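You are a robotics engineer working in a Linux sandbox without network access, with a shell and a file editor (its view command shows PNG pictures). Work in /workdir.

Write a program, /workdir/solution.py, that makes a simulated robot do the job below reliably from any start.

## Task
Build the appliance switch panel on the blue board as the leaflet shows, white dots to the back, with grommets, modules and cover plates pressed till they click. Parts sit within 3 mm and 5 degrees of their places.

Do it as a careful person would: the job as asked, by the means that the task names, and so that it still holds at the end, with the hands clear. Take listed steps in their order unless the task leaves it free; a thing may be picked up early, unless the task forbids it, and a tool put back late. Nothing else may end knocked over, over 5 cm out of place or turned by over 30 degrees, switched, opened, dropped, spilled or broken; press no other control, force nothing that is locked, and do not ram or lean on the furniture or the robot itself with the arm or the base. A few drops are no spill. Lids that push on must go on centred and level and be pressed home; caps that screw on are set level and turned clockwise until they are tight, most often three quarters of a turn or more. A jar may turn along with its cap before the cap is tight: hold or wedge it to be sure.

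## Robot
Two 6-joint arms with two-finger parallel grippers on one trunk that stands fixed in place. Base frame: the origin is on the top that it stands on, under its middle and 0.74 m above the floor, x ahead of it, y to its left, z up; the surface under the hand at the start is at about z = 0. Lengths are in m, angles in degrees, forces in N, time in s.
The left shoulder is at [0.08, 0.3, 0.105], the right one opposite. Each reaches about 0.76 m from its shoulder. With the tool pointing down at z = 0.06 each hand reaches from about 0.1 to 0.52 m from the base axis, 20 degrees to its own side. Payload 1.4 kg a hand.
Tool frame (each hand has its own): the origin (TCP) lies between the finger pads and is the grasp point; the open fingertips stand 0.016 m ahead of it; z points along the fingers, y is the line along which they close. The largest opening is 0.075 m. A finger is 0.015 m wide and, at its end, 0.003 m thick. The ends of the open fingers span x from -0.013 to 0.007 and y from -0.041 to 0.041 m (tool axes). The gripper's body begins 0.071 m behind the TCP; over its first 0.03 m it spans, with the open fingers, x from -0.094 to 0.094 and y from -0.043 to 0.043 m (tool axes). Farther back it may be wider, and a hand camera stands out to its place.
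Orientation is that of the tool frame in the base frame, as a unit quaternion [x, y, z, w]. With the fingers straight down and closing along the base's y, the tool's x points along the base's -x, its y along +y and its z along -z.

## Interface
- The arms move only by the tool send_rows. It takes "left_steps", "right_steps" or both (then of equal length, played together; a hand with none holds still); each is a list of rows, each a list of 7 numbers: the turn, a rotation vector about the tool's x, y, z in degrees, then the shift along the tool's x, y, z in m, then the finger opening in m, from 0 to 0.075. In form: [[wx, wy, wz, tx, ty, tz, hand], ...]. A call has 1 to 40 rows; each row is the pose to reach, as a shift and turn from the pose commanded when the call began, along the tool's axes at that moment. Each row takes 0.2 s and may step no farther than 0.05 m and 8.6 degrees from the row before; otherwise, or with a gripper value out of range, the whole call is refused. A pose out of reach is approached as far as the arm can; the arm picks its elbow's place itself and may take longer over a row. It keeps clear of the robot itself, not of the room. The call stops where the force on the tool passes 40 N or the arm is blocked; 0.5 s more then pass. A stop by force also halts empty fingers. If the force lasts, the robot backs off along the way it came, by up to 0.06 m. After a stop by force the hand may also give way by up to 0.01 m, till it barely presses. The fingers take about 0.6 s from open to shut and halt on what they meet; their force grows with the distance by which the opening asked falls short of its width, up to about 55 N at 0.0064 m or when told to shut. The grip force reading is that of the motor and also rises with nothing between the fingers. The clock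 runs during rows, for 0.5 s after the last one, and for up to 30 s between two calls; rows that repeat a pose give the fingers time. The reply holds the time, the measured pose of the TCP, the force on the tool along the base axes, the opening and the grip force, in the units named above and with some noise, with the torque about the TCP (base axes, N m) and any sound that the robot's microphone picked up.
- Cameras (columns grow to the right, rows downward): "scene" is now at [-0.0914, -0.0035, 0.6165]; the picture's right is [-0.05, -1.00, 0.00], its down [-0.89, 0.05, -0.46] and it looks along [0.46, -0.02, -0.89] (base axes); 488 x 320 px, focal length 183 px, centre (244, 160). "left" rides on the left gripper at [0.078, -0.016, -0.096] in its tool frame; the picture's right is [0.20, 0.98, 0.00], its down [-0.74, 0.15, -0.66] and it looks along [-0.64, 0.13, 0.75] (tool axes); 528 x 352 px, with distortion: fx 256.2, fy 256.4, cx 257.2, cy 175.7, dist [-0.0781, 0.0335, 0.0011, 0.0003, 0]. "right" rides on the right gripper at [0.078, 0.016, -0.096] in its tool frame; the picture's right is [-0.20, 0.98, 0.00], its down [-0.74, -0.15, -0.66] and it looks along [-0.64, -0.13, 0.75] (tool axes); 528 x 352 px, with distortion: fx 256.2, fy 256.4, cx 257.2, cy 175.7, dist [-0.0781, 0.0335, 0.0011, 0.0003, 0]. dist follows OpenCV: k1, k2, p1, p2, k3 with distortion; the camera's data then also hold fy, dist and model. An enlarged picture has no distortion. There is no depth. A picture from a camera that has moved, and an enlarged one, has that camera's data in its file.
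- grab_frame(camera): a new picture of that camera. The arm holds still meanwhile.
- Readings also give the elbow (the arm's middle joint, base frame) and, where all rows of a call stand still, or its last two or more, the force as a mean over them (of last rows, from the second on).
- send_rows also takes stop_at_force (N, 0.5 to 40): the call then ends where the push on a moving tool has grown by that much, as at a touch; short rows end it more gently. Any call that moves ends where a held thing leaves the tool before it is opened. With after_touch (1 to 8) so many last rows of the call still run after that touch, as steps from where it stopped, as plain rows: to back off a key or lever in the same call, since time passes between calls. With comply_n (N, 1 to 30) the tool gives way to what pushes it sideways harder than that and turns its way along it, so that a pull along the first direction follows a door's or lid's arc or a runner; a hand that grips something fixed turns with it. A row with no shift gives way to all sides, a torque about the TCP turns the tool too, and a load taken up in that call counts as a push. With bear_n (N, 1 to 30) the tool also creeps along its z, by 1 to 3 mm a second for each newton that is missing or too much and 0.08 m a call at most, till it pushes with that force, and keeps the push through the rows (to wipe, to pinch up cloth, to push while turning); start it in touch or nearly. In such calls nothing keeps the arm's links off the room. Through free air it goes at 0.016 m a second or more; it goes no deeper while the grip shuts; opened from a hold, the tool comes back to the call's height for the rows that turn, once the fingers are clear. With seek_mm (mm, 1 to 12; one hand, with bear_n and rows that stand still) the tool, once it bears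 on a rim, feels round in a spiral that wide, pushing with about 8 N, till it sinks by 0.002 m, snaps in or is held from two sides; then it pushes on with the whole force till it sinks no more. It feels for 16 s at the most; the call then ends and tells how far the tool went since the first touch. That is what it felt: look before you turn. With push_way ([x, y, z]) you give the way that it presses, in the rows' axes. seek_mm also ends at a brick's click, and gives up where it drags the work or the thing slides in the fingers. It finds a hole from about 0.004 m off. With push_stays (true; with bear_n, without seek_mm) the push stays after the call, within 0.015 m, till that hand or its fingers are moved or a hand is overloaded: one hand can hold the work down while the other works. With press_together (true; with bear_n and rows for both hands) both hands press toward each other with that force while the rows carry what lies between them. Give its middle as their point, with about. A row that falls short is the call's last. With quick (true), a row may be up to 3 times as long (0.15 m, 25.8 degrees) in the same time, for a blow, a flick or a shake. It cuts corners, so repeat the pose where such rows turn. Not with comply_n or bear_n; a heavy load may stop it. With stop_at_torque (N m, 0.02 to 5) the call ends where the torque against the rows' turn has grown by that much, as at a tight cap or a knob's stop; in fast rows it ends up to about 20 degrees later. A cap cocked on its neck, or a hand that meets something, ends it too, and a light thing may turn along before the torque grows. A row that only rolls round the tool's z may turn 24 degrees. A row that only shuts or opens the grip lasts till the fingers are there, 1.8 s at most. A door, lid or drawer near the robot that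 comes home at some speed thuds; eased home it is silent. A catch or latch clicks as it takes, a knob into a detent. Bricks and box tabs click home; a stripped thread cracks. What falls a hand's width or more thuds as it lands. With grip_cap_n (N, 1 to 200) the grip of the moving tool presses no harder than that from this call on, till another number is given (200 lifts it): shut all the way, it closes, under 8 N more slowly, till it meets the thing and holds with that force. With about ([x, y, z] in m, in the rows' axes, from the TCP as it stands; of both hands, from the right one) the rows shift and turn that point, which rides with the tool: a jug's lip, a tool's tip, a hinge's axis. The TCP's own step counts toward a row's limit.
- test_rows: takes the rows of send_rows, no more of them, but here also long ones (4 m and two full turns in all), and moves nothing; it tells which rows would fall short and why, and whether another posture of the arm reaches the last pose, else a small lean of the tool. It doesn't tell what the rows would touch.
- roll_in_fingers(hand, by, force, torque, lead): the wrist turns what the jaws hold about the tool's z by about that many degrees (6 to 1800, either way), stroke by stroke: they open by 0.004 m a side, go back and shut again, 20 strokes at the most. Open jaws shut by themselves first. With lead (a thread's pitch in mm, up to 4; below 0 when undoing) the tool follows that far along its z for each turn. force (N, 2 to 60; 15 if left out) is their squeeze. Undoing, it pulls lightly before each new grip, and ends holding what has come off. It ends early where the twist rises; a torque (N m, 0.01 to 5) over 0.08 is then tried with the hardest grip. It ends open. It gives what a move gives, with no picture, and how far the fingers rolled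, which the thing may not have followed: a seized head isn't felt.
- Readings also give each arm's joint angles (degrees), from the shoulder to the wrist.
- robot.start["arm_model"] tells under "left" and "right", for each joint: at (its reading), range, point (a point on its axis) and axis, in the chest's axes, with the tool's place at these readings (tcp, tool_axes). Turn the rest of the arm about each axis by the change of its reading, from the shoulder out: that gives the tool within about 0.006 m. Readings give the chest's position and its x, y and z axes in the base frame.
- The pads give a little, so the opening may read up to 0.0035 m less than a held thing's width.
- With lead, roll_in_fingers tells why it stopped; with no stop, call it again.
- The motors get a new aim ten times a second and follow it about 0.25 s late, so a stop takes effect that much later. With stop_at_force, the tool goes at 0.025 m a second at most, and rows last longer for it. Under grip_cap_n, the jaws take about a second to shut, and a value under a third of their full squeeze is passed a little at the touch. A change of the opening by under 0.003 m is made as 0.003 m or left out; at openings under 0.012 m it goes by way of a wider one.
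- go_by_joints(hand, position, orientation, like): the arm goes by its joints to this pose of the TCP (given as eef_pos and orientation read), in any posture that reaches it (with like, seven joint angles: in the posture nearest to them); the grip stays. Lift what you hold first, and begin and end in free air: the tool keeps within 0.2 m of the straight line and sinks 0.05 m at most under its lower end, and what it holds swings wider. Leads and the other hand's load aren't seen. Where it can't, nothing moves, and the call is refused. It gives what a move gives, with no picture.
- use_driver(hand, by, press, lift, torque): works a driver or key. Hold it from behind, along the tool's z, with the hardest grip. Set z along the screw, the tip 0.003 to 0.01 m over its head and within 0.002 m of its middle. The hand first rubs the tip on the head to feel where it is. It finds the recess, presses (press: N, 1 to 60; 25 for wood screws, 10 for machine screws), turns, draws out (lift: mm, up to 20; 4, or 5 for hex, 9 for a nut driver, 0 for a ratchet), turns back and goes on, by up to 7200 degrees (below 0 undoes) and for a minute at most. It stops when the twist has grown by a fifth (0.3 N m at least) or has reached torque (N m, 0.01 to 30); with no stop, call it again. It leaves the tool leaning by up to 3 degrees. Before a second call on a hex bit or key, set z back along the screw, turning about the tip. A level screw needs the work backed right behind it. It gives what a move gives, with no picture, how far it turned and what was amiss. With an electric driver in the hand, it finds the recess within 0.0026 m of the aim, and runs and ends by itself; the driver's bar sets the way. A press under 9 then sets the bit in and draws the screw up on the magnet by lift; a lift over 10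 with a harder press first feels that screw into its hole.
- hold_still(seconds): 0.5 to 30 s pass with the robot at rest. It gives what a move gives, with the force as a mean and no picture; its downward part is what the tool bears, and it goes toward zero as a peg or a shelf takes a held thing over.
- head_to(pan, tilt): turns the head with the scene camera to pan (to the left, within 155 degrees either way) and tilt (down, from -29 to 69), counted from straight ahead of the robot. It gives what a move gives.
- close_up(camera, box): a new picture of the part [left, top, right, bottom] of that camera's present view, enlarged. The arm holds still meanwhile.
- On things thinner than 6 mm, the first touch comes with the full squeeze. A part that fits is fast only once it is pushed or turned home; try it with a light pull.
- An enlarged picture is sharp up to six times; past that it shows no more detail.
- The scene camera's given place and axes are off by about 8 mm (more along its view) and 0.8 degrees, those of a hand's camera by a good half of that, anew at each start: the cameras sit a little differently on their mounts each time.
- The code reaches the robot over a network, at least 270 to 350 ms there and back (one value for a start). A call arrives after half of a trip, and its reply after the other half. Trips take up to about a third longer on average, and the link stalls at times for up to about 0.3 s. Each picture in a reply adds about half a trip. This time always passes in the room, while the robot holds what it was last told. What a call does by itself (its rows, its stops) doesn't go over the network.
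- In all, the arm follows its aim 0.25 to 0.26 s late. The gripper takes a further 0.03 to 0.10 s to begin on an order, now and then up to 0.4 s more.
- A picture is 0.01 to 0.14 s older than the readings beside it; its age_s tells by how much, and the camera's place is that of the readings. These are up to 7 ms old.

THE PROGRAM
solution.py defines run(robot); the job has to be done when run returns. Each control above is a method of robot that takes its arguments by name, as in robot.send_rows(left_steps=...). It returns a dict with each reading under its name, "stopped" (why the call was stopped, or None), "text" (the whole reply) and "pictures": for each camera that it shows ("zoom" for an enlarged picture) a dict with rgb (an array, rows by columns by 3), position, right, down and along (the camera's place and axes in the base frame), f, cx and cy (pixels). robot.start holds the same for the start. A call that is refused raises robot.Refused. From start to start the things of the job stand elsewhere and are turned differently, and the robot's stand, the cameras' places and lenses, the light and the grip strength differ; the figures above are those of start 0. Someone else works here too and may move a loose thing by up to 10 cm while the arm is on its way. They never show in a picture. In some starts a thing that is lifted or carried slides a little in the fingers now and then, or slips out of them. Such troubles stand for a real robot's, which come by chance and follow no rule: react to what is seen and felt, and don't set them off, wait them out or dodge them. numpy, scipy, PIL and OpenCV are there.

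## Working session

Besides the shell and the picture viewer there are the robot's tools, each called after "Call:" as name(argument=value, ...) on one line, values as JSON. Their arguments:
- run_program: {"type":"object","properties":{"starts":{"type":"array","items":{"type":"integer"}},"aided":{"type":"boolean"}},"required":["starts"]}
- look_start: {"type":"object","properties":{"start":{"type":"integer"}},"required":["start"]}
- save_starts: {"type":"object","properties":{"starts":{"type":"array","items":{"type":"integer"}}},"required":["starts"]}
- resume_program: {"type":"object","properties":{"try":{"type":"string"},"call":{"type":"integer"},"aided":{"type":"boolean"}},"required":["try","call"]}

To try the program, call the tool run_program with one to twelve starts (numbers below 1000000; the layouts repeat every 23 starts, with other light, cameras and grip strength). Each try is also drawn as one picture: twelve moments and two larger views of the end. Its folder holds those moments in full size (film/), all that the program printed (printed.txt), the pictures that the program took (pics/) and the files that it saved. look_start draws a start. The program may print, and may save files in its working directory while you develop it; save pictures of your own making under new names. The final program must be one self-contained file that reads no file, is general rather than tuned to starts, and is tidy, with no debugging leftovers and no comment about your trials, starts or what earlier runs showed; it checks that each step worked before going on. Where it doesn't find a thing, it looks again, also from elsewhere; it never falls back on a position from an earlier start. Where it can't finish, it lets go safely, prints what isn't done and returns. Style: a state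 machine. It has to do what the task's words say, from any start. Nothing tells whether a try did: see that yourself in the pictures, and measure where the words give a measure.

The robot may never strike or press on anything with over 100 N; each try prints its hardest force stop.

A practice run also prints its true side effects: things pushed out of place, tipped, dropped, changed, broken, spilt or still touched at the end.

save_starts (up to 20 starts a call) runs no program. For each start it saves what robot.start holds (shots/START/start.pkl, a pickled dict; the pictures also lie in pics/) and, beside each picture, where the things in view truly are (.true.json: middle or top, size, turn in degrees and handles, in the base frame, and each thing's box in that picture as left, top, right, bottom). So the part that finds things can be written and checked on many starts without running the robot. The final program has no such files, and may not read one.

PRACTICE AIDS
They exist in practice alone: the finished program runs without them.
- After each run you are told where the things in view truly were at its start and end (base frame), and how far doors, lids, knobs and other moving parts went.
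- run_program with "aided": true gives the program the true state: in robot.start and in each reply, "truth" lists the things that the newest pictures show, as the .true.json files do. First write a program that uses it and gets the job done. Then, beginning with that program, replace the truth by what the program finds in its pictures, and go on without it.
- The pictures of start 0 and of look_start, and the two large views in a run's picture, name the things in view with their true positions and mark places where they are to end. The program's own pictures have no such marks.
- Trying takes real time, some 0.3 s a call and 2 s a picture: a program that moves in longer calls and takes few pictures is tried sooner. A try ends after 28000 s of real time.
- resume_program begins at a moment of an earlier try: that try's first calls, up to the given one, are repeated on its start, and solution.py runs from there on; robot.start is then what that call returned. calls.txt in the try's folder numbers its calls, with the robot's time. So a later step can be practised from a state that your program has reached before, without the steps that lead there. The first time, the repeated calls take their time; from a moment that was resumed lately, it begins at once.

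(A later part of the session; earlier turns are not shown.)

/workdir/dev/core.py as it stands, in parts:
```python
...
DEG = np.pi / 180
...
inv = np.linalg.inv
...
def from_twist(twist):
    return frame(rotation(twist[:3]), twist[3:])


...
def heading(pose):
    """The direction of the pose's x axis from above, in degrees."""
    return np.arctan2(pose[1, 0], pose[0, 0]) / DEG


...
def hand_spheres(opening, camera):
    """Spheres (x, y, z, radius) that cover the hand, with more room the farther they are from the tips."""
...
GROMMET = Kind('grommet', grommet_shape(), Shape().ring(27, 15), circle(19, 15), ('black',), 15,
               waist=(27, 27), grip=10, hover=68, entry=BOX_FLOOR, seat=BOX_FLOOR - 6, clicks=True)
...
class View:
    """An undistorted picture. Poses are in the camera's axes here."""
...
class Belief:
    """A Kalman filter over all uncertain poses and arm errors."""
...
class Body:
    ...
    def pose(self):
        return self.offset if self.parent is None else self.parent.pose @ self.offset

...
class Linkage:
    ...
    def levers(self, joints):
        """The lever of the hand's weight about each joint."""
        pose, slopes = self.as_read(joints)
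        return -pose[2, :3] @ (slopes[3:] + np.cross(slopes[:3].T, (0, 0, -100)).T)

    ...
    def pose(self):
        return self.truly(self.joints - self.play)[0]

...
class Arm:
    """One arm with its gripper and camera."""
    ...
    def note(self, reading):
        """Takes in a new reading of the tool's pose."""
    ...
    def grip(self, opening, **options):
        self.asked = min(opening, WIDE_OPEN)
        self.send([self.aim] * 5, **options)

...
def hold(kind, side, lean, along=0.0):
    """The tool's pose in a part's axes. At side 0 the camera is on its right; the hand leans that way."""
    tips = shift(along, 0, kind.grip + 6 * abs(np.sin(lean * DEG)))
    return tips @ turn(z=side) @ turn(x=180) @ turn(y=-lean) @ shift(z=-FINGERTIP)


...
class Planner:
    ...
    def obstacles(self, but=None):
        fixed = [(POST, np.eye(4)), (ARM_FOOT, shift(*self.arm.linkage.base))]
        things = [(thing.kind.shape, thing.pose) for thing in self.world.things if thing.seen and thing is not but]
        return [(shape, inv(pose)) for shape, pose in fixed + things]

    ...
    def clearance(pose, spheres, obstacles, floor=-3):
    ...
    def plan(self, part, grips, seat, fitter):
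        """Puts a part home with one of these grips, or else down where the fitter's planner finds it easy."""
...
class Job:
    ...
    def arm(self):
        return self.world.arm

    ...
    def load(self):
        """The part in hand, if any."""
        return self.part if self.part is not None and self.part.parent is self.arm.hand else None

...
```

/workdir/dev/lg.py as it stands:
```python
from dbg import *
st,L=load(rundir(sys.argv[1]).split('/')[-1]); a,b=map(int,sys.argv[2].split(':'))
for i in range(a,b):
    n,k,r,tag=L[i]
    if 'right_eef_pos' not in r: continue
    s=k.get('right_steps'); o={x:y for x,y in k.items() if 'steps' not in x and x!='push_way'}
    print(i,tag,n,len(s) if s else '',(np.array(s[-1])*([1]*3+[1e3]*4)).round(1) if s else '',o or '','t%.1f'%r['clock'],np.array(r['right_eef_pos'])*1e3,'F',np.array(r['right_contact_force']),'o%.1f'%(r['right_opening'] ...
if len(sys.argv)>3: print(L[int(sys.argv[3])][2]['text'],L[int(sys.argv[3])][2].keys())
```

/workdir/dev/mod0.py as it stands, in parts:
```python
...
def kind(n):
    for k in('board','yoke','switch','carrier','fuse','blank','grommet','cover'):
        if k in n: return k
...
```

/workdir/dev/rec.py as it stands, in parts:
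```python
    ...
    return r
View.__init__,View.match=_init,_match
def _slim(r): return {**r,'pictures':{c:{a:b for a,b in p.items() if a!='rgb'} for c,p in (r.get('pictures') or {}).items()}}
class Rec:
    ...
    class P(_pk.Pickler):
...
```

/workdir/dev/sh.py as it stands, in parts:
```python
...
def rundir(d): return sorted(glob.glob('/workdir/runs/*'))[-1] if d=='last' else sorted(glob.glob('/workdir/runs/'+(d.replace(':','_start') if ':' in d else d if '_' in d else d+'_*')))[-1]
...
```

View /workdir/pics/m.png

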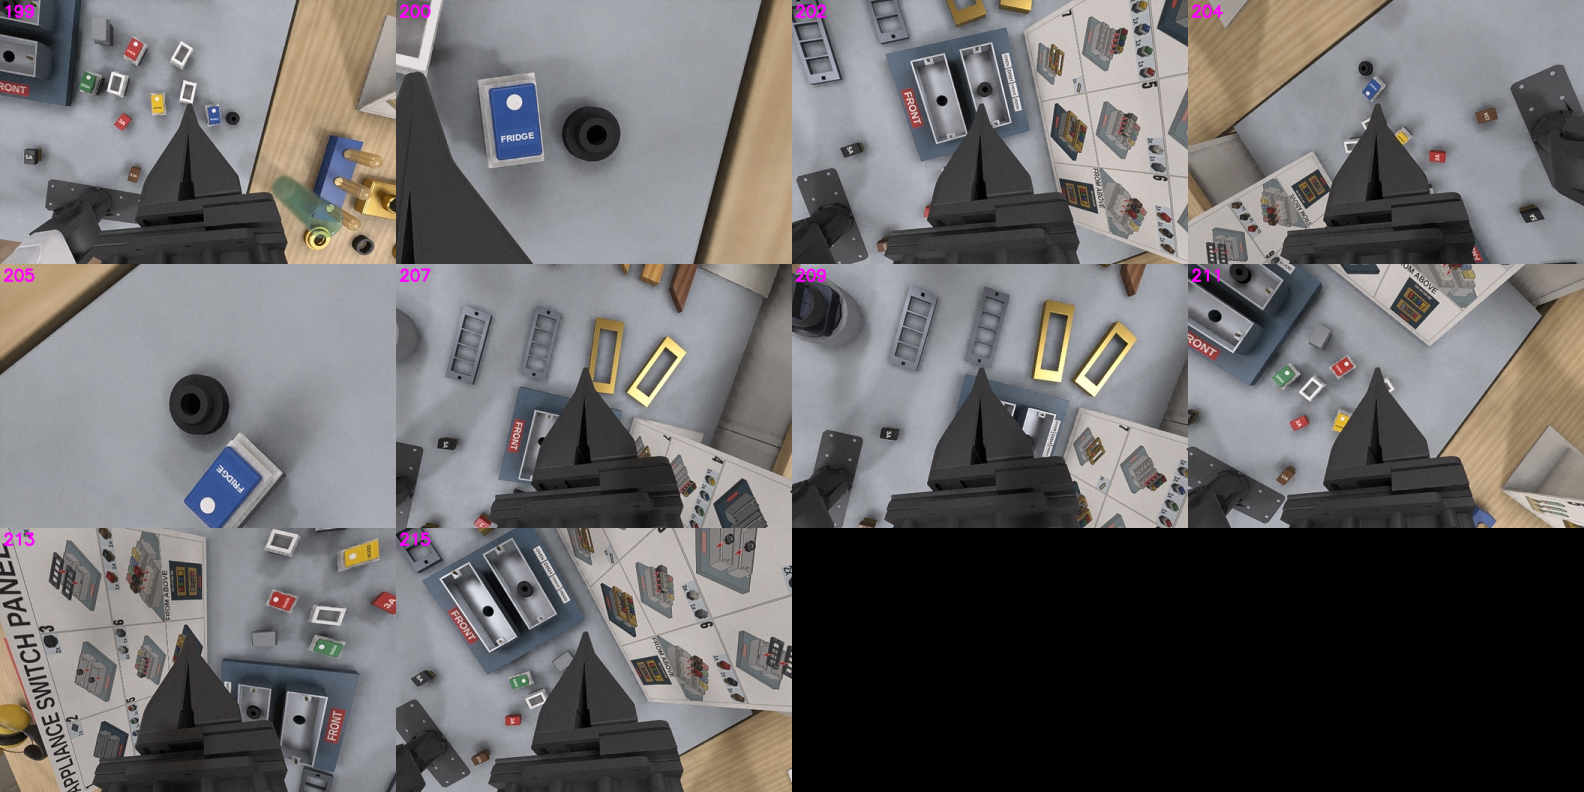

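```bash
cd /workdir/dev; python3 lg.py 022:5 108:117 | cut -c1-200; python3 lg.py 022:5 134:153 | cut -c1-200; python3 lg.py 022:1 245:262 | cut -c1-200; python3 lg.py 022:1 561:572 | cut -c1-250; python3 sh.py 022:5 5 0.6 108:116 134:160 178:184
```

```text
108 approach send_rows 20 [  40.7   11.4 -146.2  144.9  -92.5  259.4   39. ]  t213.8 [ 453.2 -290.9   65.9] F [-1.5  0.  -0.3] o38.9 g 0.1 
110 approach send_rows 4 [ 0.2 -0.3 -0.9 -1.4 -1.2 20.  39. ]  t216.2 [ 456.7 -291.9   49. ] F [ 0.9 -0.4  2.8] o38.9 g 0.0 
111 approach send_rows 3 [-0.   0.3  0.2  1.7 -0.4  2.7 39. ]  t217.7 [ 454.4 -292.    45.5] F [ 1.1 -0.4  1.5] o38.9 g 0.0 
113 approach send_rows 4 [-0.1 -0.1  0.6 -0.2  0.6 21.1 39. ]  t220.0 [ 454.6 -290.9   34.7] F [-1.9  0.1  3.6] o38.9 g 0.0 
114 approach send_rows 3 [ 0.7  0.4  0.6  0.3 -1.8 10.4 39. ]  t221.5 [ 454.8 -290.9   28.9] F [-2.7 -0.5  5.3] o38.9 g 0.0 
115 approach send_rows 3 [ 0.5  0.4  0.4  0.1 -1.6  4.7 39. ]  t222.9 [ 454.6 -293.    26.3] F [-3.2 -1.5  6.6] o38.9 g 0.1 
116 recover send_rows 7 [ -1.3  -0.9  -0.8   1.6   2.8 -19.5  39. ]  t225.2 [ 452.6 -291.8   25.7] F [ 0.9  0.4 -0.2] o38.9 g 0.1 
134 approach send_rows 21 [  43.4    7.3 -149.3  107.3 -116.1  251.5   39. ]  t281.0 [ 453.9 -291.3   66.3] F [-3.6  0.1 -0.5] o38.9 g 0.0 
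136 approach send_rows 4 [ 0.3  0.2 -0.1 -0.2  0.2 20.4 39. ]  t283.3 [ 455.5 -291.3   48.2] F [-2.8  0.2 -0.7] o38.9 g 0.1 
138 approach send_rows 4 [-0.   0.2  0.1  1.4  1.  23.6 39. ]  t285.6 [ 454.6 -291.3   27.8] F [-0.2 -0.2  3.1] o38.9 g 0.1 
139 approach send_rows 3 [ 0.2 -0.3  0.3 -0.3 -0.6  3.6 39. ]  t287.0 [ 453.4 -291.4   25.4] F [-0.6 -0.4  3. ] o38.9 g 0.2 
140 approach send_rows 3 [ 0.1 -0.   0.1 -1.6 -0.6  1.3 39. ]  t288.5 [ 453.4 -291.5   25.1] F [-3.8 -0.4  3.2] o38.9 g 0.0 
141 approach send_rows 3 [ 0.1 -0.1  0.1 -1.6 -0.6  1.  39. ]  t290.0 [ 455.  -291.9   25.3] F [-4.  -0.6  1.2] o38.9 g 0.1 
142 approach send_rows 3 [ 0.1 -0.   0.1 -0.  -0.6  1.2 39. ]  t291.4 [ 454.9 -292.7   25.4] F [-3.  -0.1  2.4] o38.9 g 0.0 
143 approach send_rows 3 [ 0.1 -0.   0.1 -0.1 -0.6  1.3 39. ]  t292.9 [ 455.  -292.4   25.3] F [-1.3  0.   4.5] o38.9 g 0.1 
144 approach send_rows 3 [-0.  -0.   0.2 -0.  -0.2  1.1 39. ]  t294.4 [ 455.  -292.3   25.2] F [-0.6 -0.6  5.2] o38.9 g 0.0 
146 approach send_rows 3 [-0.1  0.   0.1  0.2  0.2  1.1 39. ]  t296.6 [ 455.1 -292.7   24.8] F [-1.9  0.2  5.7] o38.9 g 0.1 
147 grasp send_rows 5 [ 0.  0. -0.  0.  0.  0.  0.] {'grip_cap_n': 25} t299.5 [ 456.3 -293.    22.3] F [-1.   0.5  4.5] o24.8 g 21.3 
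148 grasp send_rows 3 [ -0.    0.   -0.   -0.6  -0.2 -10.    0. ]  t301.0 [ 457.4 -292.6   25. ] F [-2.  -0.3  1. ] o24.8 g 21.2 
149 grasp send_rows 3 [-0.   0.1 -0.3  0.8 -0.4 -7.4  0. ]  t302.4 [ 457.2 -292.1   28.2] F [-4.2 -0.1  0.1] o24.8 g 21.6 
150 grasp send_rows 3 [-0.  -0.3 -0.1  0.8 -0.2 -4.1  0. ]  t303.9 [ 456.7 -293.9   29.9] F [-0.1 -0.3  0. ] o24.8 g 21.0 
152 carry send_rows 18 [ -1.9  -1.8 -92.1  51.1 177.7 -65.9   0. ]  t309.8 [ 399.8 -117.1   90. ] F [1.6 0.5 0.5] o24.8 g 21.1 
245 approach send_rows 7 [  0.1   0.2  12.3 195.3 -39.4  21.3  47.6]  t430.9 [ 453.6 -329.6   79.6] F [2.4 0.8 1. ] o48.0 g 0.0 
247 approach send_rows 4 [ 0.2 -0.1  0.2  2.9 -3.  19.8 47.6]  t433.3 [ 456.5 -331.5   63.5] F [1.2 0.4 0.2] o48.0 g 0.1 
248 approach send_rows 3 [-0.6  0.1  0.2  1.6  1.9  4.  47.6]  t434.8 [ 454.3 -334.3   58.2] F [-1.7 -0.3 -0.3] o48.0 g 0.1 
249 approach send_rows 3 [-0.   0.1 -0.1 -1.7  0.3 -1.3 47.6]  t436.2 [ 453.4 -332.8   58.3] F [-0.9 -1.  -1.5] o48.0 g 0.2 
250 approach send_rows 3 [ 0.   0.  -0.2 -2.  -0.6 -1.2 47.6]  t437.7 [ 453.7 -332.7   58.3] F [-0.3  0.6 -0.1] o48.0 g 0.0 
251 approach send_rows 3 [ 0.   0.  -0.2 -1.9 -0.4 -1.2 47.6]  t439.3 [ 455.3 -331.5   61.4] F [ 1.7 -0.2  0.7] o48.0 g 0.0 
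253 approach send_rows 4 [ 0.   0.1  0.1  1.2 -0.9 23.8 47.6]  t441.9 [ 455.2 -331.2   39.1] F [-1.  -0.1 -0.1] o48.0 g 0.1 
254 approach send_rows 3 [-0.1  0.1  0.1  0.8  0.7  1.7 47.6]  t443.3 [ 455.  -331.    35.9] F [-0.2 -0.3 -0.6] o48.0 g 0.1 
255 approach send_rows 3 [ 0.3 -0.2  0.1  0.2  0.6 -1.5 47.6]  t445.0 [ 452.9 -332.    33.8] F [-3.7  0.9 -0.7] o48.0 g 0.1 
256 approach send_rows 3 [ 0.6 -0.1 -0.1  0.1 -1.3 -3.7 47.6]  t446.9 [ 455.3 -331.5   37.5] F [3.5 0.4 0.2] o48.0 g 0.1 
258 approach send_rows 3 [-0.   0.1 -0.3  1.2 -0.  -0.3 47.6]  t449.4 [ 454.4 -331.6   37.3] F [ 0.8  1.3 -0.4] o48.0 g 0.1 
259 grasp send_rows 5 [ 0.  0. -0.  0.  0.  0.  0.] {'grip_cap_n': 200} t451.4 [ 453.5 -331.7   39.2] F [-0.3  0.8  0. ] o38.6 g 53.1 
260 grasp send_rows 3 [ -0.    0.    0.   -0.2   0.2 -10.    0. ]  t452.9 [ 454.  -332.5   45.8] F [-1.  -0.3 -1.4] o38.6 g 52.8 
561 approach send_rows 17 [-10.5  -7.5 112.5 107.1 181.5  63.5  25.5]  t971.1 [ 145.  -279.    88.8] F [ 0.4 -0.3  0.9] o25.0 g 0.1 
562 recover send_rows 3 [-0.  -0.   0.  -0.  -0.   0.  25.5]  t972.6 [ 145.  -279.    88.8] F [-0.1  0.   0.6] o25.0 g 0.0 
563 approach send_rows 2 [-0.3  0.3  0.9 -1.2 -0.4 17.2 25.5]  t975.0 [ 145.6 -279.6   72.8] F [0.7 1.4 0.8] o25.0 g 0.0 
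565 approach send_rows 4 [ 0.1 -0.1 -0.  -0.7 -0.5 21.3 25.5]  t976.8 [ 145.4 -279.4   72.9] F [1.  0.3 0.4] o25.0 g 0.1 
566 recover send_rows 3 [ 0.   0.   0.  -0.   0.   0.  25.5]  t978.2 [ 145.4 -279.4   72.8] F [ 0.1  0.  -0.1] o25.0 g 0.0 
567 approach send_rows 3 [ 0.1 -0.1  0.3 -0.2 -0.   1.3 30.5]  t980.6 [ 146.  -279.5   71.9] F [0.6 1.  1.4] o31.0 g 0.1 
569 approach send_rows 4 [ 0.2  0.1 -0.2 -0.7 -0.7 20.5 30.5]  t982.9 [ 145.6 -279.1   58.6] F [ 0.8 -0.1  0.3] o31.0 g 0.0 
570 recover send_rows 3 [ 0.  -0.  -0.  -0.   0.   0.  30.5]  t984.5 [ 145.5 -279.1   58.6] F [-0.1  0.5  0.5] o31.0 g 0.1 
571 approach send_rows 4 [  0.3   0.2   0.1   0.4  -0.2 -13.   30.5]  t987.6 [ 146.4 -279.    73.3] F [0.  0.1 1.5] o31.0 g 0.1 
11
```

View /workdir/pics/m.png

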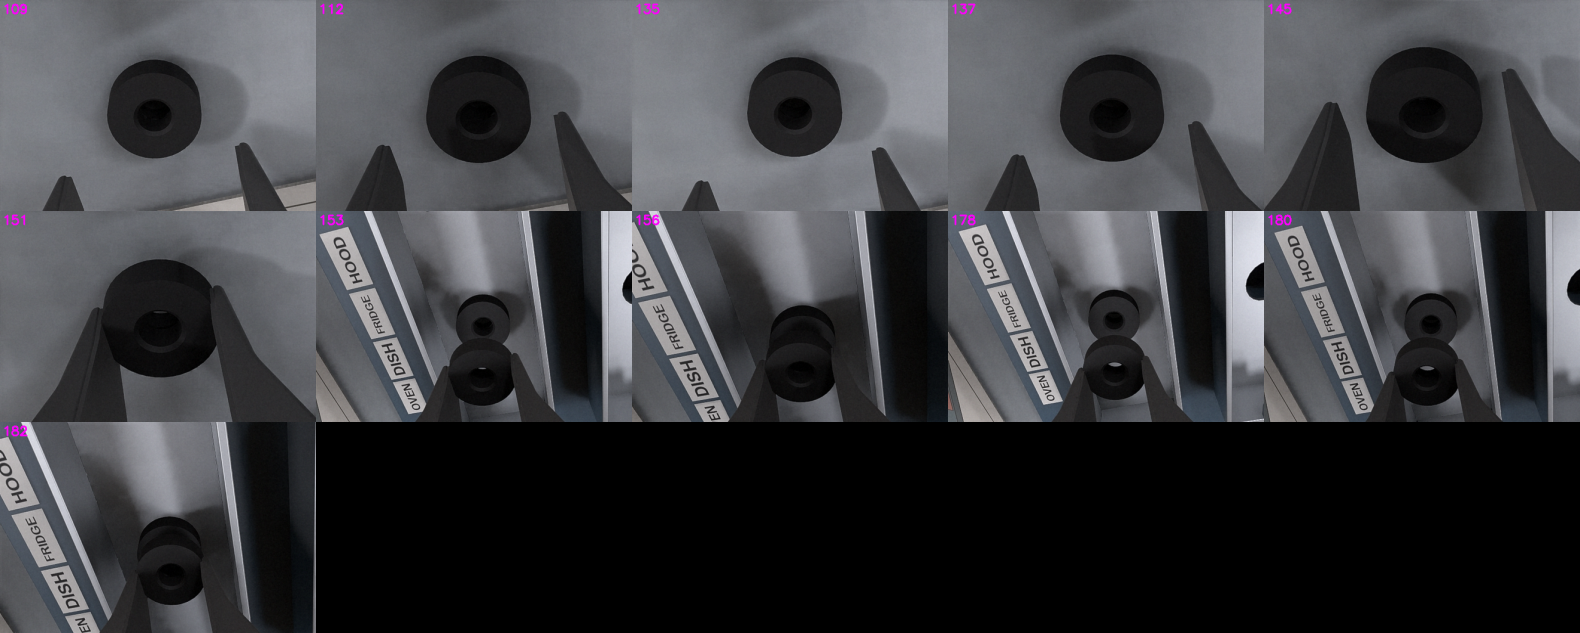

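```bash
cd /workdir/dev; cat > db.py <<'E'
from dbg import *
def table(run):
    st,L=load(run)
    class R: start=st
    A=Arm(R,'right',Belief()); K=A.linkage; rows=[]
    for i,(n,k,r,tag) in enumerate(L):
        if n!='send_rows' or 'right_steps' not in k: continue
        s=np.array(k['right_steps'][-1]); aim=A.aim@from_twist(np.r_[s[:3]*DEG,s[3:6]*1e3]); q0=A.joints; l0=A.lead; c0=q0+l0
        A.reply=r; A.note(A.reading); bad=r['stopped'] or 'out of reach' in r['text']; A.aim=A.reading if bad else aim
        if not bad: rows.append(dict(i=i,tag=tag,n=len(k['right_steps']),dq=(A.joints-q0)/DEG,dc=(A.joints+A.lead-c0)/DEG,lead=A.lead/DEG,l0=l0/DEG,lev=K.levers(A.joints),F=np.array(r['right_contact_force']),q=A.joints/DEG,t=r['clock'],T=np.array(r['right_wrist_torque'])))
    return rows
if __name__=='__main__':
    rows=table(sys.argv[1]); np.set_printoptions(formatter={'float':lambda x:'%6.2f'%x})
    for a in sys.argv[2:]:
        a,b=map(int,a.split(':'))
        for r in rows:
            if a<=r['i']<b: print(r['i'],r['tag'][:4],'dc',r['dc'][:4],'dq',r['dq'][:4],'lead',r['lead'],'F',r['F'])
E
python3 db.py 022:5 48:58 108:117 134:151; echo; python3 db.py 022:1 245:262
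```

```text
48 appr dc [-38.02   4.77  23.59 -20.24] dq [-37.64   4.79  23.14 -19.72] lead [ -0.30  -0.19   0.37  -0.30  -0.43  -0.08] F [ -0.30   0.90   0.20]
50 appr dc [ -0.74   0.40   4.94  -5.39] dq [ -0.93   0.09   5.10  -5.47] lead [ -0.12   0.11   0.21  -0.22  -0.37   0.22] F [ -0.40  -1.00   0.80]
52 appr dc [ -0.02   2.10   3.86  -5.70] dq [  0.08   1.94   3.91  -5.66] lead [ -0.21   0.27   0.16  -0.26  -0.30  -0.04] F [ -0.80  -0.70  -0.20]
53 appr dc [ -0.01   0.17  -0.10  -0.14] dq [ -0.50   0.37   0.04  -0.16] lead [  0.27   0.07   0.02  -0.24  -0.04   0.02] F [ -0.90   0.30   0.60]
54 appr dc [  0.36  -0.20  -0.14   0.02] dq [  0.51   0.02  -0.06   0.02] lead [  0.13  -0.16  -0.05  -0.24   0.04   0.14] F [ -0.70  -1.00  -1.00]
55 appr dc [  0.09  -0.22  -0.08   0.00] dq [ -0.02  -0.10  -0.07   0.01] lead [  0.24  -0.28  -0.05  -0.25   0.16   0.17] F [  0.70  -1.80  -0.70]
57 gras dc [  0.00  -0.00  -0.00   0.00] dq [  0.21   0.02   0.02  -0.15] lead [  0.03  -0.29  -0.08  -0.10  -0.07  -0.03] F [ -0.30   0.30   0.20]
108 appr dc [ 69.48  59.65 -38.43  -8.62] dq [ 69.53  59.31 -38.15  -8.12] lead [  0.13   0.11  -0.20  -0.29   0.29  -0.47] F [ -1.50   0.00  -0.30]
110 appr dc [ -0.01   0.52   3.64  -4.46] dq [  0.10   0.42   3.07  -4.17] lead [  0.01   0.21   0.38  -0.58   0.19  -0.32] F [  0.90  -0.40   2.80]
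111 appr dc [ -0.09   0.01   0.66  -0.35] dq [  0.02   0.00   0.87  -0.41] lead [ -0.10   0.21   0.18  -0.52   0.17   0.01] F [  1.10  -0.40   1.50]
113 appr dc [ -0.06   0.90   3.35  -4.34] dq [ -0.12  -0.21   2.73  -3.10] lead [ -0.04   1.32   0.79  -1.76   0.76   0.67] F [ -1.90   0.10   3.60]
114 appr dc [ -0.06   0.96   0.87  -1.42] dq [  0.03   0.28   0.87  -1.15] lead [ -0.14   2.00   0.79  -2.03   1.30   1.03] F [ -2.70  -0.50   5.30]
115 appr dc [ -0.06   0.68   0.00  -0.27] dq [ -0.13   0.30   0.14  -0.20] lead [ -0.07   2.39   0.65  -2.10   1.26   0.74] F [ -3.20  -1.50   6.60]
116 reco dc [  0.07  -2.39  -0.65   2.10] dq [  0.09  -0.33   0.70  -0.26] lead [ -0.09   0.33  -0.70   0.26   0.23   0.02] F [  0.90   0.40  -0.20]
134 appr dc [ 62.51  54.46 -35.05  -5.01] dq [ 62.18  53.71 -34.08  -5.00] lead [  0.08   0.49  -0.71   0.35   0.43  -0.03] F [ -3.60   0.10  -0.50]
136 appr dc [  0.10   0.77   3.41  -3.97] dq [  0.01   0.72   2.94  -3.66] lead [  0.17   0.53  -0.25   0.04   0.69   0.04] F [ -2.80   0.20  -0.70]
138 appr dc [  0.04   0.83   4.08  -4.74] dq [  0.10   0.83   3.36  -3.84] lead [  0.11   0.54   0.47  -0.85   0.42   0.25] F [ -0.20  -0.20   3.10]
139 appr dc [ -0.04   0.00   0.80  -1.05] dq [  0.01  -0.42   1.22  -1.03] lead [  0.06   0.96   0.04  -0.88   0.52   0.25] F [ -0.60  -0.40   3.00]
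140 appr dc [ -0.05   0.43  -0.43  -0.03] dq [ -0.01   0.13  -0.13   0.11] lead [  0.02   1.26  -0.25  -1.03   0.61   0.27] F [ -3.80  -0.40   3.20]
141 appr dc [ -0.05   0.30  -0.30  -0.14] dq [ -0.06   0.25  -0.49   0.12] lead [  0.03   1.30  -0.06  -1.29   0.71   0.35] F [ -4.00  -0.60   1.20]
142 appr dc [ -0.05   0.04   0.19  -0.26] dq [ -0.12  -0.03   0.03   0.00] lead [  0.09   1.38   0.10  -1.55   0.81   0.43] F [ -3.00  -0.10   2.40]
143 appr dc [ -0.05   0.08   0.16  -0.26] dq [  0.09   0.03  -0.03  -0.00] lead [ -0.06   1.42   0.28  -1.81   0.79   0.53] F [ -1.30   0.00   4.50]
144 appr dc [ -0.05   0.04   0.19  -0.26] dq [  0.01   0.01   0.01  -0.02] lead [ -0.13   1.46   0.45  -2.05   0.77   0.62] F [ -0.60  -0.60   5.20]
146 appr dc [ -0.03   0.01   0.23  -0.24] dq [ -0.17  -0.20   0.39  -0.42] lead [  0.02   1.67   0.29  -1.87   0.89   0.55] F [ -1.90   0.20   5.70]
147 gras dc [  0.00   0.00  -0.00   0.00] dq [  0.05   0.28   0.09  -0.49] lead [ -0.03   1.39   0.20  -1.38   0.65   0.51] F [ -1.00   0.50   4.50]
148 gras dc [  0.00  -0.42  -1.61   2.03] dq [  0.03   0.03  -0.69   0.55] lead [ -0.06   0.94  -0.72   0.11   0.65   0.25] F [ -2.00  -0.30   1.00]
149 gras dc [ -0.00  -0.44  -0.93   1.49] dq [  0.09   0.30  -1.17   1.33] lead [ -0.14   0.20  -0.48   0.27   0.65   0.14] F [ -4.20  -0.10   0.10]
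150 gras dc [ -0.00  -0.74   0.24   0.16] dq [ -0.17  -0.20  -0.06   0.26] lead [  0.02  -0.35  -0.18   0.17   0.42  -0.04] F [ -0.10  -0.30   0.00]

245 appr dc [-28.50  -0.11   6.63  -5.64] dq [-28.39   0.05   6.20  -5.29] lead [ -0.27  -0.06   0.11  -0.37  -0.04  -0.13] F [  2.40   0.80   1.00]
247 appr dc [ -0.44   0.69   3.46  -4.34] dq [ -0.27   0.09   3.48  -4.46] lead [ -0.43   0.53   0.09  -0.25  -0.09  -0.27] F [  1.20   0.40   0.20]
248 appr dc [ -0.19   0.23   0.57  -0.19] dq [ -0.46   0.22   0.88  -0.54] lead [ -0.16   0.54  -0.22   0.10  -0.03  -0.12] F [ -1.70  -0.30  -0.30]
249 appr dc [  0.27   0.01  -0.30   0.34] dq [  0.25  -0.15   0.22   0.01] lead [ -0.14   0.71  -0.74   0.43  -0.03  -0.04] F [ -0.90  -1.00  -1.50]
250 appr dc [  0.26   0.16  -0.53   0.33] dq [  0.01   0.07  -0.11   0.04] lead [  0.11   0.80  -1.16   0.73  -0.02   0.01] F [ -0.30   0.60  -0.10]
251 appr dc [  0.25   0.09  -0.42   0.29] dq [  0.21   0.20  -1.01   0.74] lead [  0.15   0.69  -0.57   0.29  -0.11   0.02] F [  1.70  -0.20   0.70]
253 appr dc [ -0.05   0.91   4.09  -4.97] dq [ -0.02   0.74   3.94  -4.70] lead [  0.13   0.85  -0.41   0.02   0.20   0.06] F [ -1.00  -0.10  -0.10]
254 appr dc [ -0.05  -0.01   0.42  -0.32] dq [  0.11   0.50   0.01  -0.08] lead [ -0.04   0.35  -0.00  -0.22   0.11   0.16] F [ -0.20  -0.30  -0.60]
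255 appr dc [ -0.05  -0.51   0.41  -0.24] dq [ -0.19  -0.08   0.62  -0.31] lead [  0.10  -0.08  -0.21  -0.15   0.13  -0.02] F [ -3.70   0.90  -0.70]
256 appr dc [ -0.05  -0.42  -0.21   0.07] dq [  0.12  -0.16  -0.62   0.22] lead [ -0.08  -0.34   0.20  -0.31   0.01  -0.34] F [  3.50   0.40   0.20]
258 appr dc [ -0.13  -0.08   0.08   0.02] dq [ -0.03  -0.34   0.56  -0.31] lead [ -0.17  -0.09  -0.28   0.02   0.17  -0.38] F [  0.80   1.30  -0.40]
259 gras dc [ -0.00   0.00  -0.00   0.00] dq [  0.02  -0.20  -0.11   0.40] lead [ -0.19   0.11  -0.17  -0.38   0.10  -0.40] F [ -0.30   0.80   0.00]
260 gras dc [  0.00  -0.40  -1.68   2.08] dq [ -0.11  -0.17  -1.27   1.43] lead [ -0.07  -0.12  -0.59   0.27   0.10  -0.28] F [ -1.00  -0.30  -1.40]
```

```bash
cd /workdir/dev; cat >> dbg.py <<'E'
def job(run,i=None):
    """the job's state at the last checkpoint up to call i"""
    import core
    G=core.__dict__
    if '_load' not in G: exec(open('/workdir/dev/rec.py').read().replace('View.__init__,View.match=_init,_match',''),G)
    C=pickle.load(open(rundir(run)+'/chk.pkl','rb')); key=[k for k in C if i is None or k[0]<=i][-1]
    class R: Refused=KeyError
    return G['_load'](C[key],R())
E
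python3 - <<'E'
from dbg import *
for r in('022:5','022:1','022:13','022:0'):
    J=job(r,110); s=J.world.stand; print(r,s.found,s.pose[:3,3],heading(s.pose),'board',J.board.pose[:3,3])
J=job('022:5',110); P=J.planner; g=[t for t in J.world.things if t.kind is GROMMET and t.found][0]
S=hand_spheres(39,J.arm.camera.offset); T=g.pose@hold(GROMMET,0,0)
print(heading(T),[ (str(t),round(P.clearance(T,S,[(t.kind.shape,inv(t.pose))],-100),1)) for t in J.world.things if t.found and P.clearance(T,S,[(t.kind.shape,inv(t.pose))],-100)<40])
E
ls ../runs/022_start5/film
```

```text
022:5 True [ 484.17 -244.14    0.11] -89.637743513451 board [ 351.29 -127.94    0.45]
022:1 True [ 549.15 -180.13    0.11] -90.22609344518985 board [ 372.92 -147.67    0.24]
022:13 True [ 527.91 -262.27    0.1 ] -90.92559526610445 board [ 313.59 -133.85    0.32]
022:0 True [ 544.28 -131.1     0.11] -89.50337578914367 board [ 315.82 -135.13    0.02]
178.684265895723 [('slate board', np.float64(33.5)), ('white leaflet', np.float64(3.2)), ('black grommet', np.float64(5.0))]
00_0s.png
01_27s.png
02_48s.png
03_77s.png
04_106s.png
05_134s.png
06_162s.png
07_216s.png
08_281s.png
09_352s.png
10_436s.png
11_538s.png
```

View /workdir/runs/022_start5/film.png

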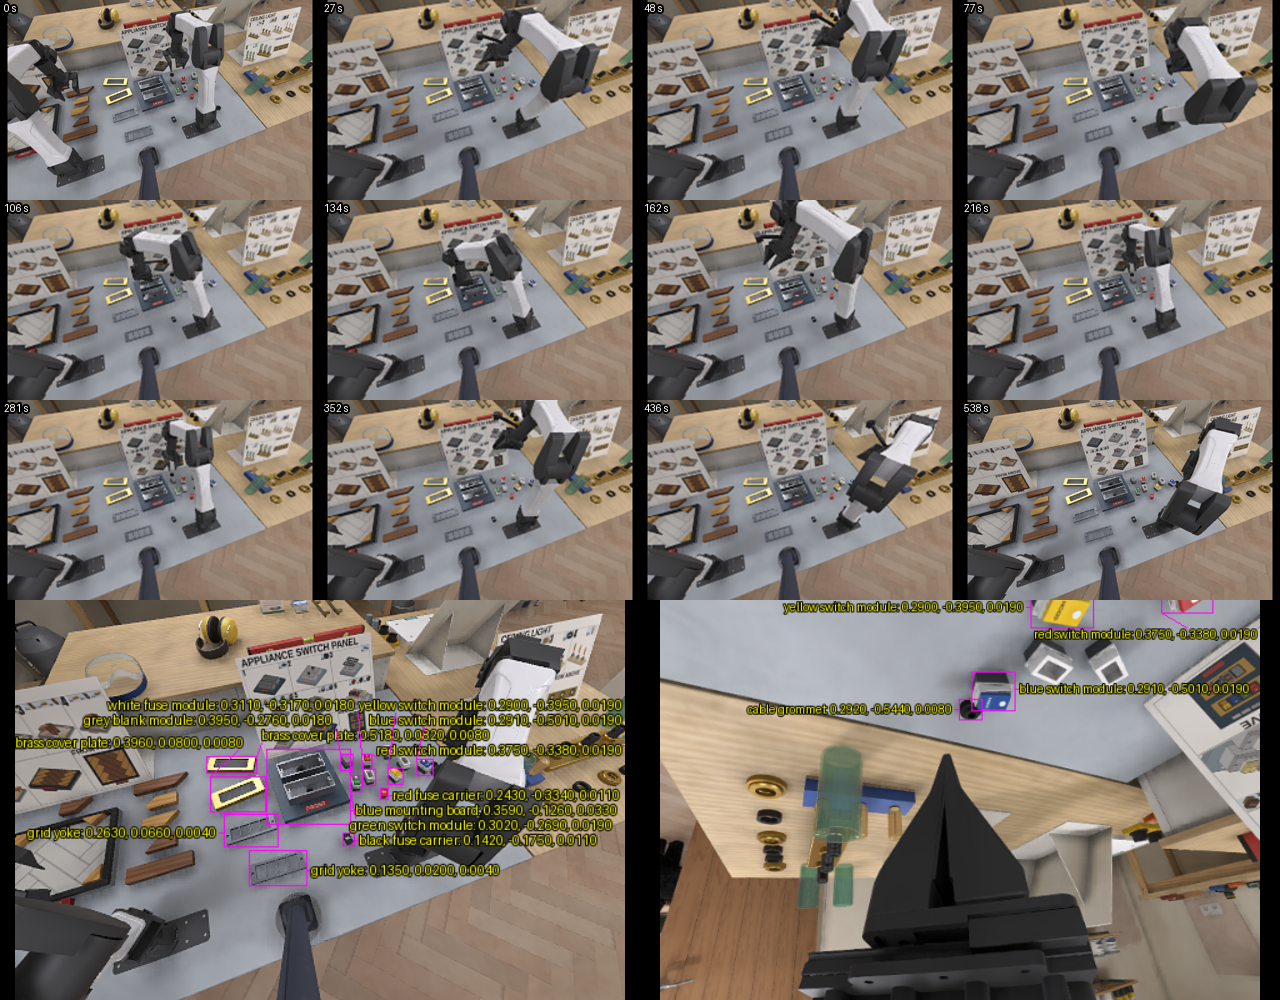

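```bash
cd /workdir/dev; python3 - <<'E'
from dbg import *
for r,i in(('022:1',563),('022:1',584),('022:0',40)):
    J=job(r,i); P=J.planner; A=J.arm; T=A.hand.pose; S=hand_spheres(25,A.camera.offset)
    print(r,A.joints/DEG,T[:3,3],heading(T),'base',A.linkage.base,'cam',A.camera.pose[:3,3],[round(P.clearance(T,S,[o],-100),1) for o in P.obstacles()[:2]],'part',J.part.pose[:3,3],heading(J.part.pose),heading(J.plan.grip.hold))
    print(A.linkage.points,A.linkage.zero/DEG,A.linkage.home[:3,3])
E
```

```text
022:1 [  0.51 -31.78 136.05  77.52  88.93  22.76] [ 150.07 -281.37   90.32] 158.17761152619244 base [  60.  -299.9    0. ] cam [  77.52 -235.61  183.53] [np.float64(174.2), np.float64(21.4)] part [ 150.64 -281.9     0.06] -112.75364755276715 -90.00000000000001
[[  60.  -299.9   64.2]
 [  80.  -299.8  105.1]
 [ 198.4 -299.1  341.1]
 [ 450.1 -297.6  357.2]
 [ 486.8 -297.4  281.7]
 [ 445.9 -297.5  247.9]] [ 0.34 26.64 73.48 82.06 89.74  0.43] [ 397.  -296.8  118.7]
022:1 [ -0.55 -29.72 147.13  64.79  88.64  22.39] [ 149.75 -282.37   38.22] 157.44414163768928 base [  60.  -299.9    0. ] cam [  78.49 -236.18  132.22] [np.float64(122.2), np.float64(2.1)] part [ 149.6  -282.38    7.12] -112.94452119095817 -89.60881799958695
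[[  60.  -299.9   64.2]
 [  80.  -299.8  105.1]
 [ 198.4 -299.1  341.1]
 [ 450.1 -297.6  357.2]
 [ 486.8 -297.4  281.7]
 [ 445.9 -297.5  247.9]] [ 0.34 26.64 73.48 82.06 89.74  0.43] [ 397.  -296.8  118.7]
022:0 [-61.4  -33.12 135.56  76.94  90.53  28.75] [ 117.61 -365.38   92.08] 89.04477267146729 base [  59.8 -300.     0. ] cam [ 139.37 -286.58  191.18] [np.float64(176.0), np.float64(14.4)] part [ 118.2  -364.86    0.05] 179.778205392991 -90.00000000000001
[[  59.8 -300.    64.2]
 [  79.8 -299.8  105.1]
 [ 198.2 -299.   341.1]
 [ 450.  -297.3  356.5]
 [ 486.8 -297.1  281.1]
 [ 446.1 -297.2  247.2]] [ 0.39 26.66 73.61 81.81 89.73  0.37] [ 397.3 -296.6  117.9]
```

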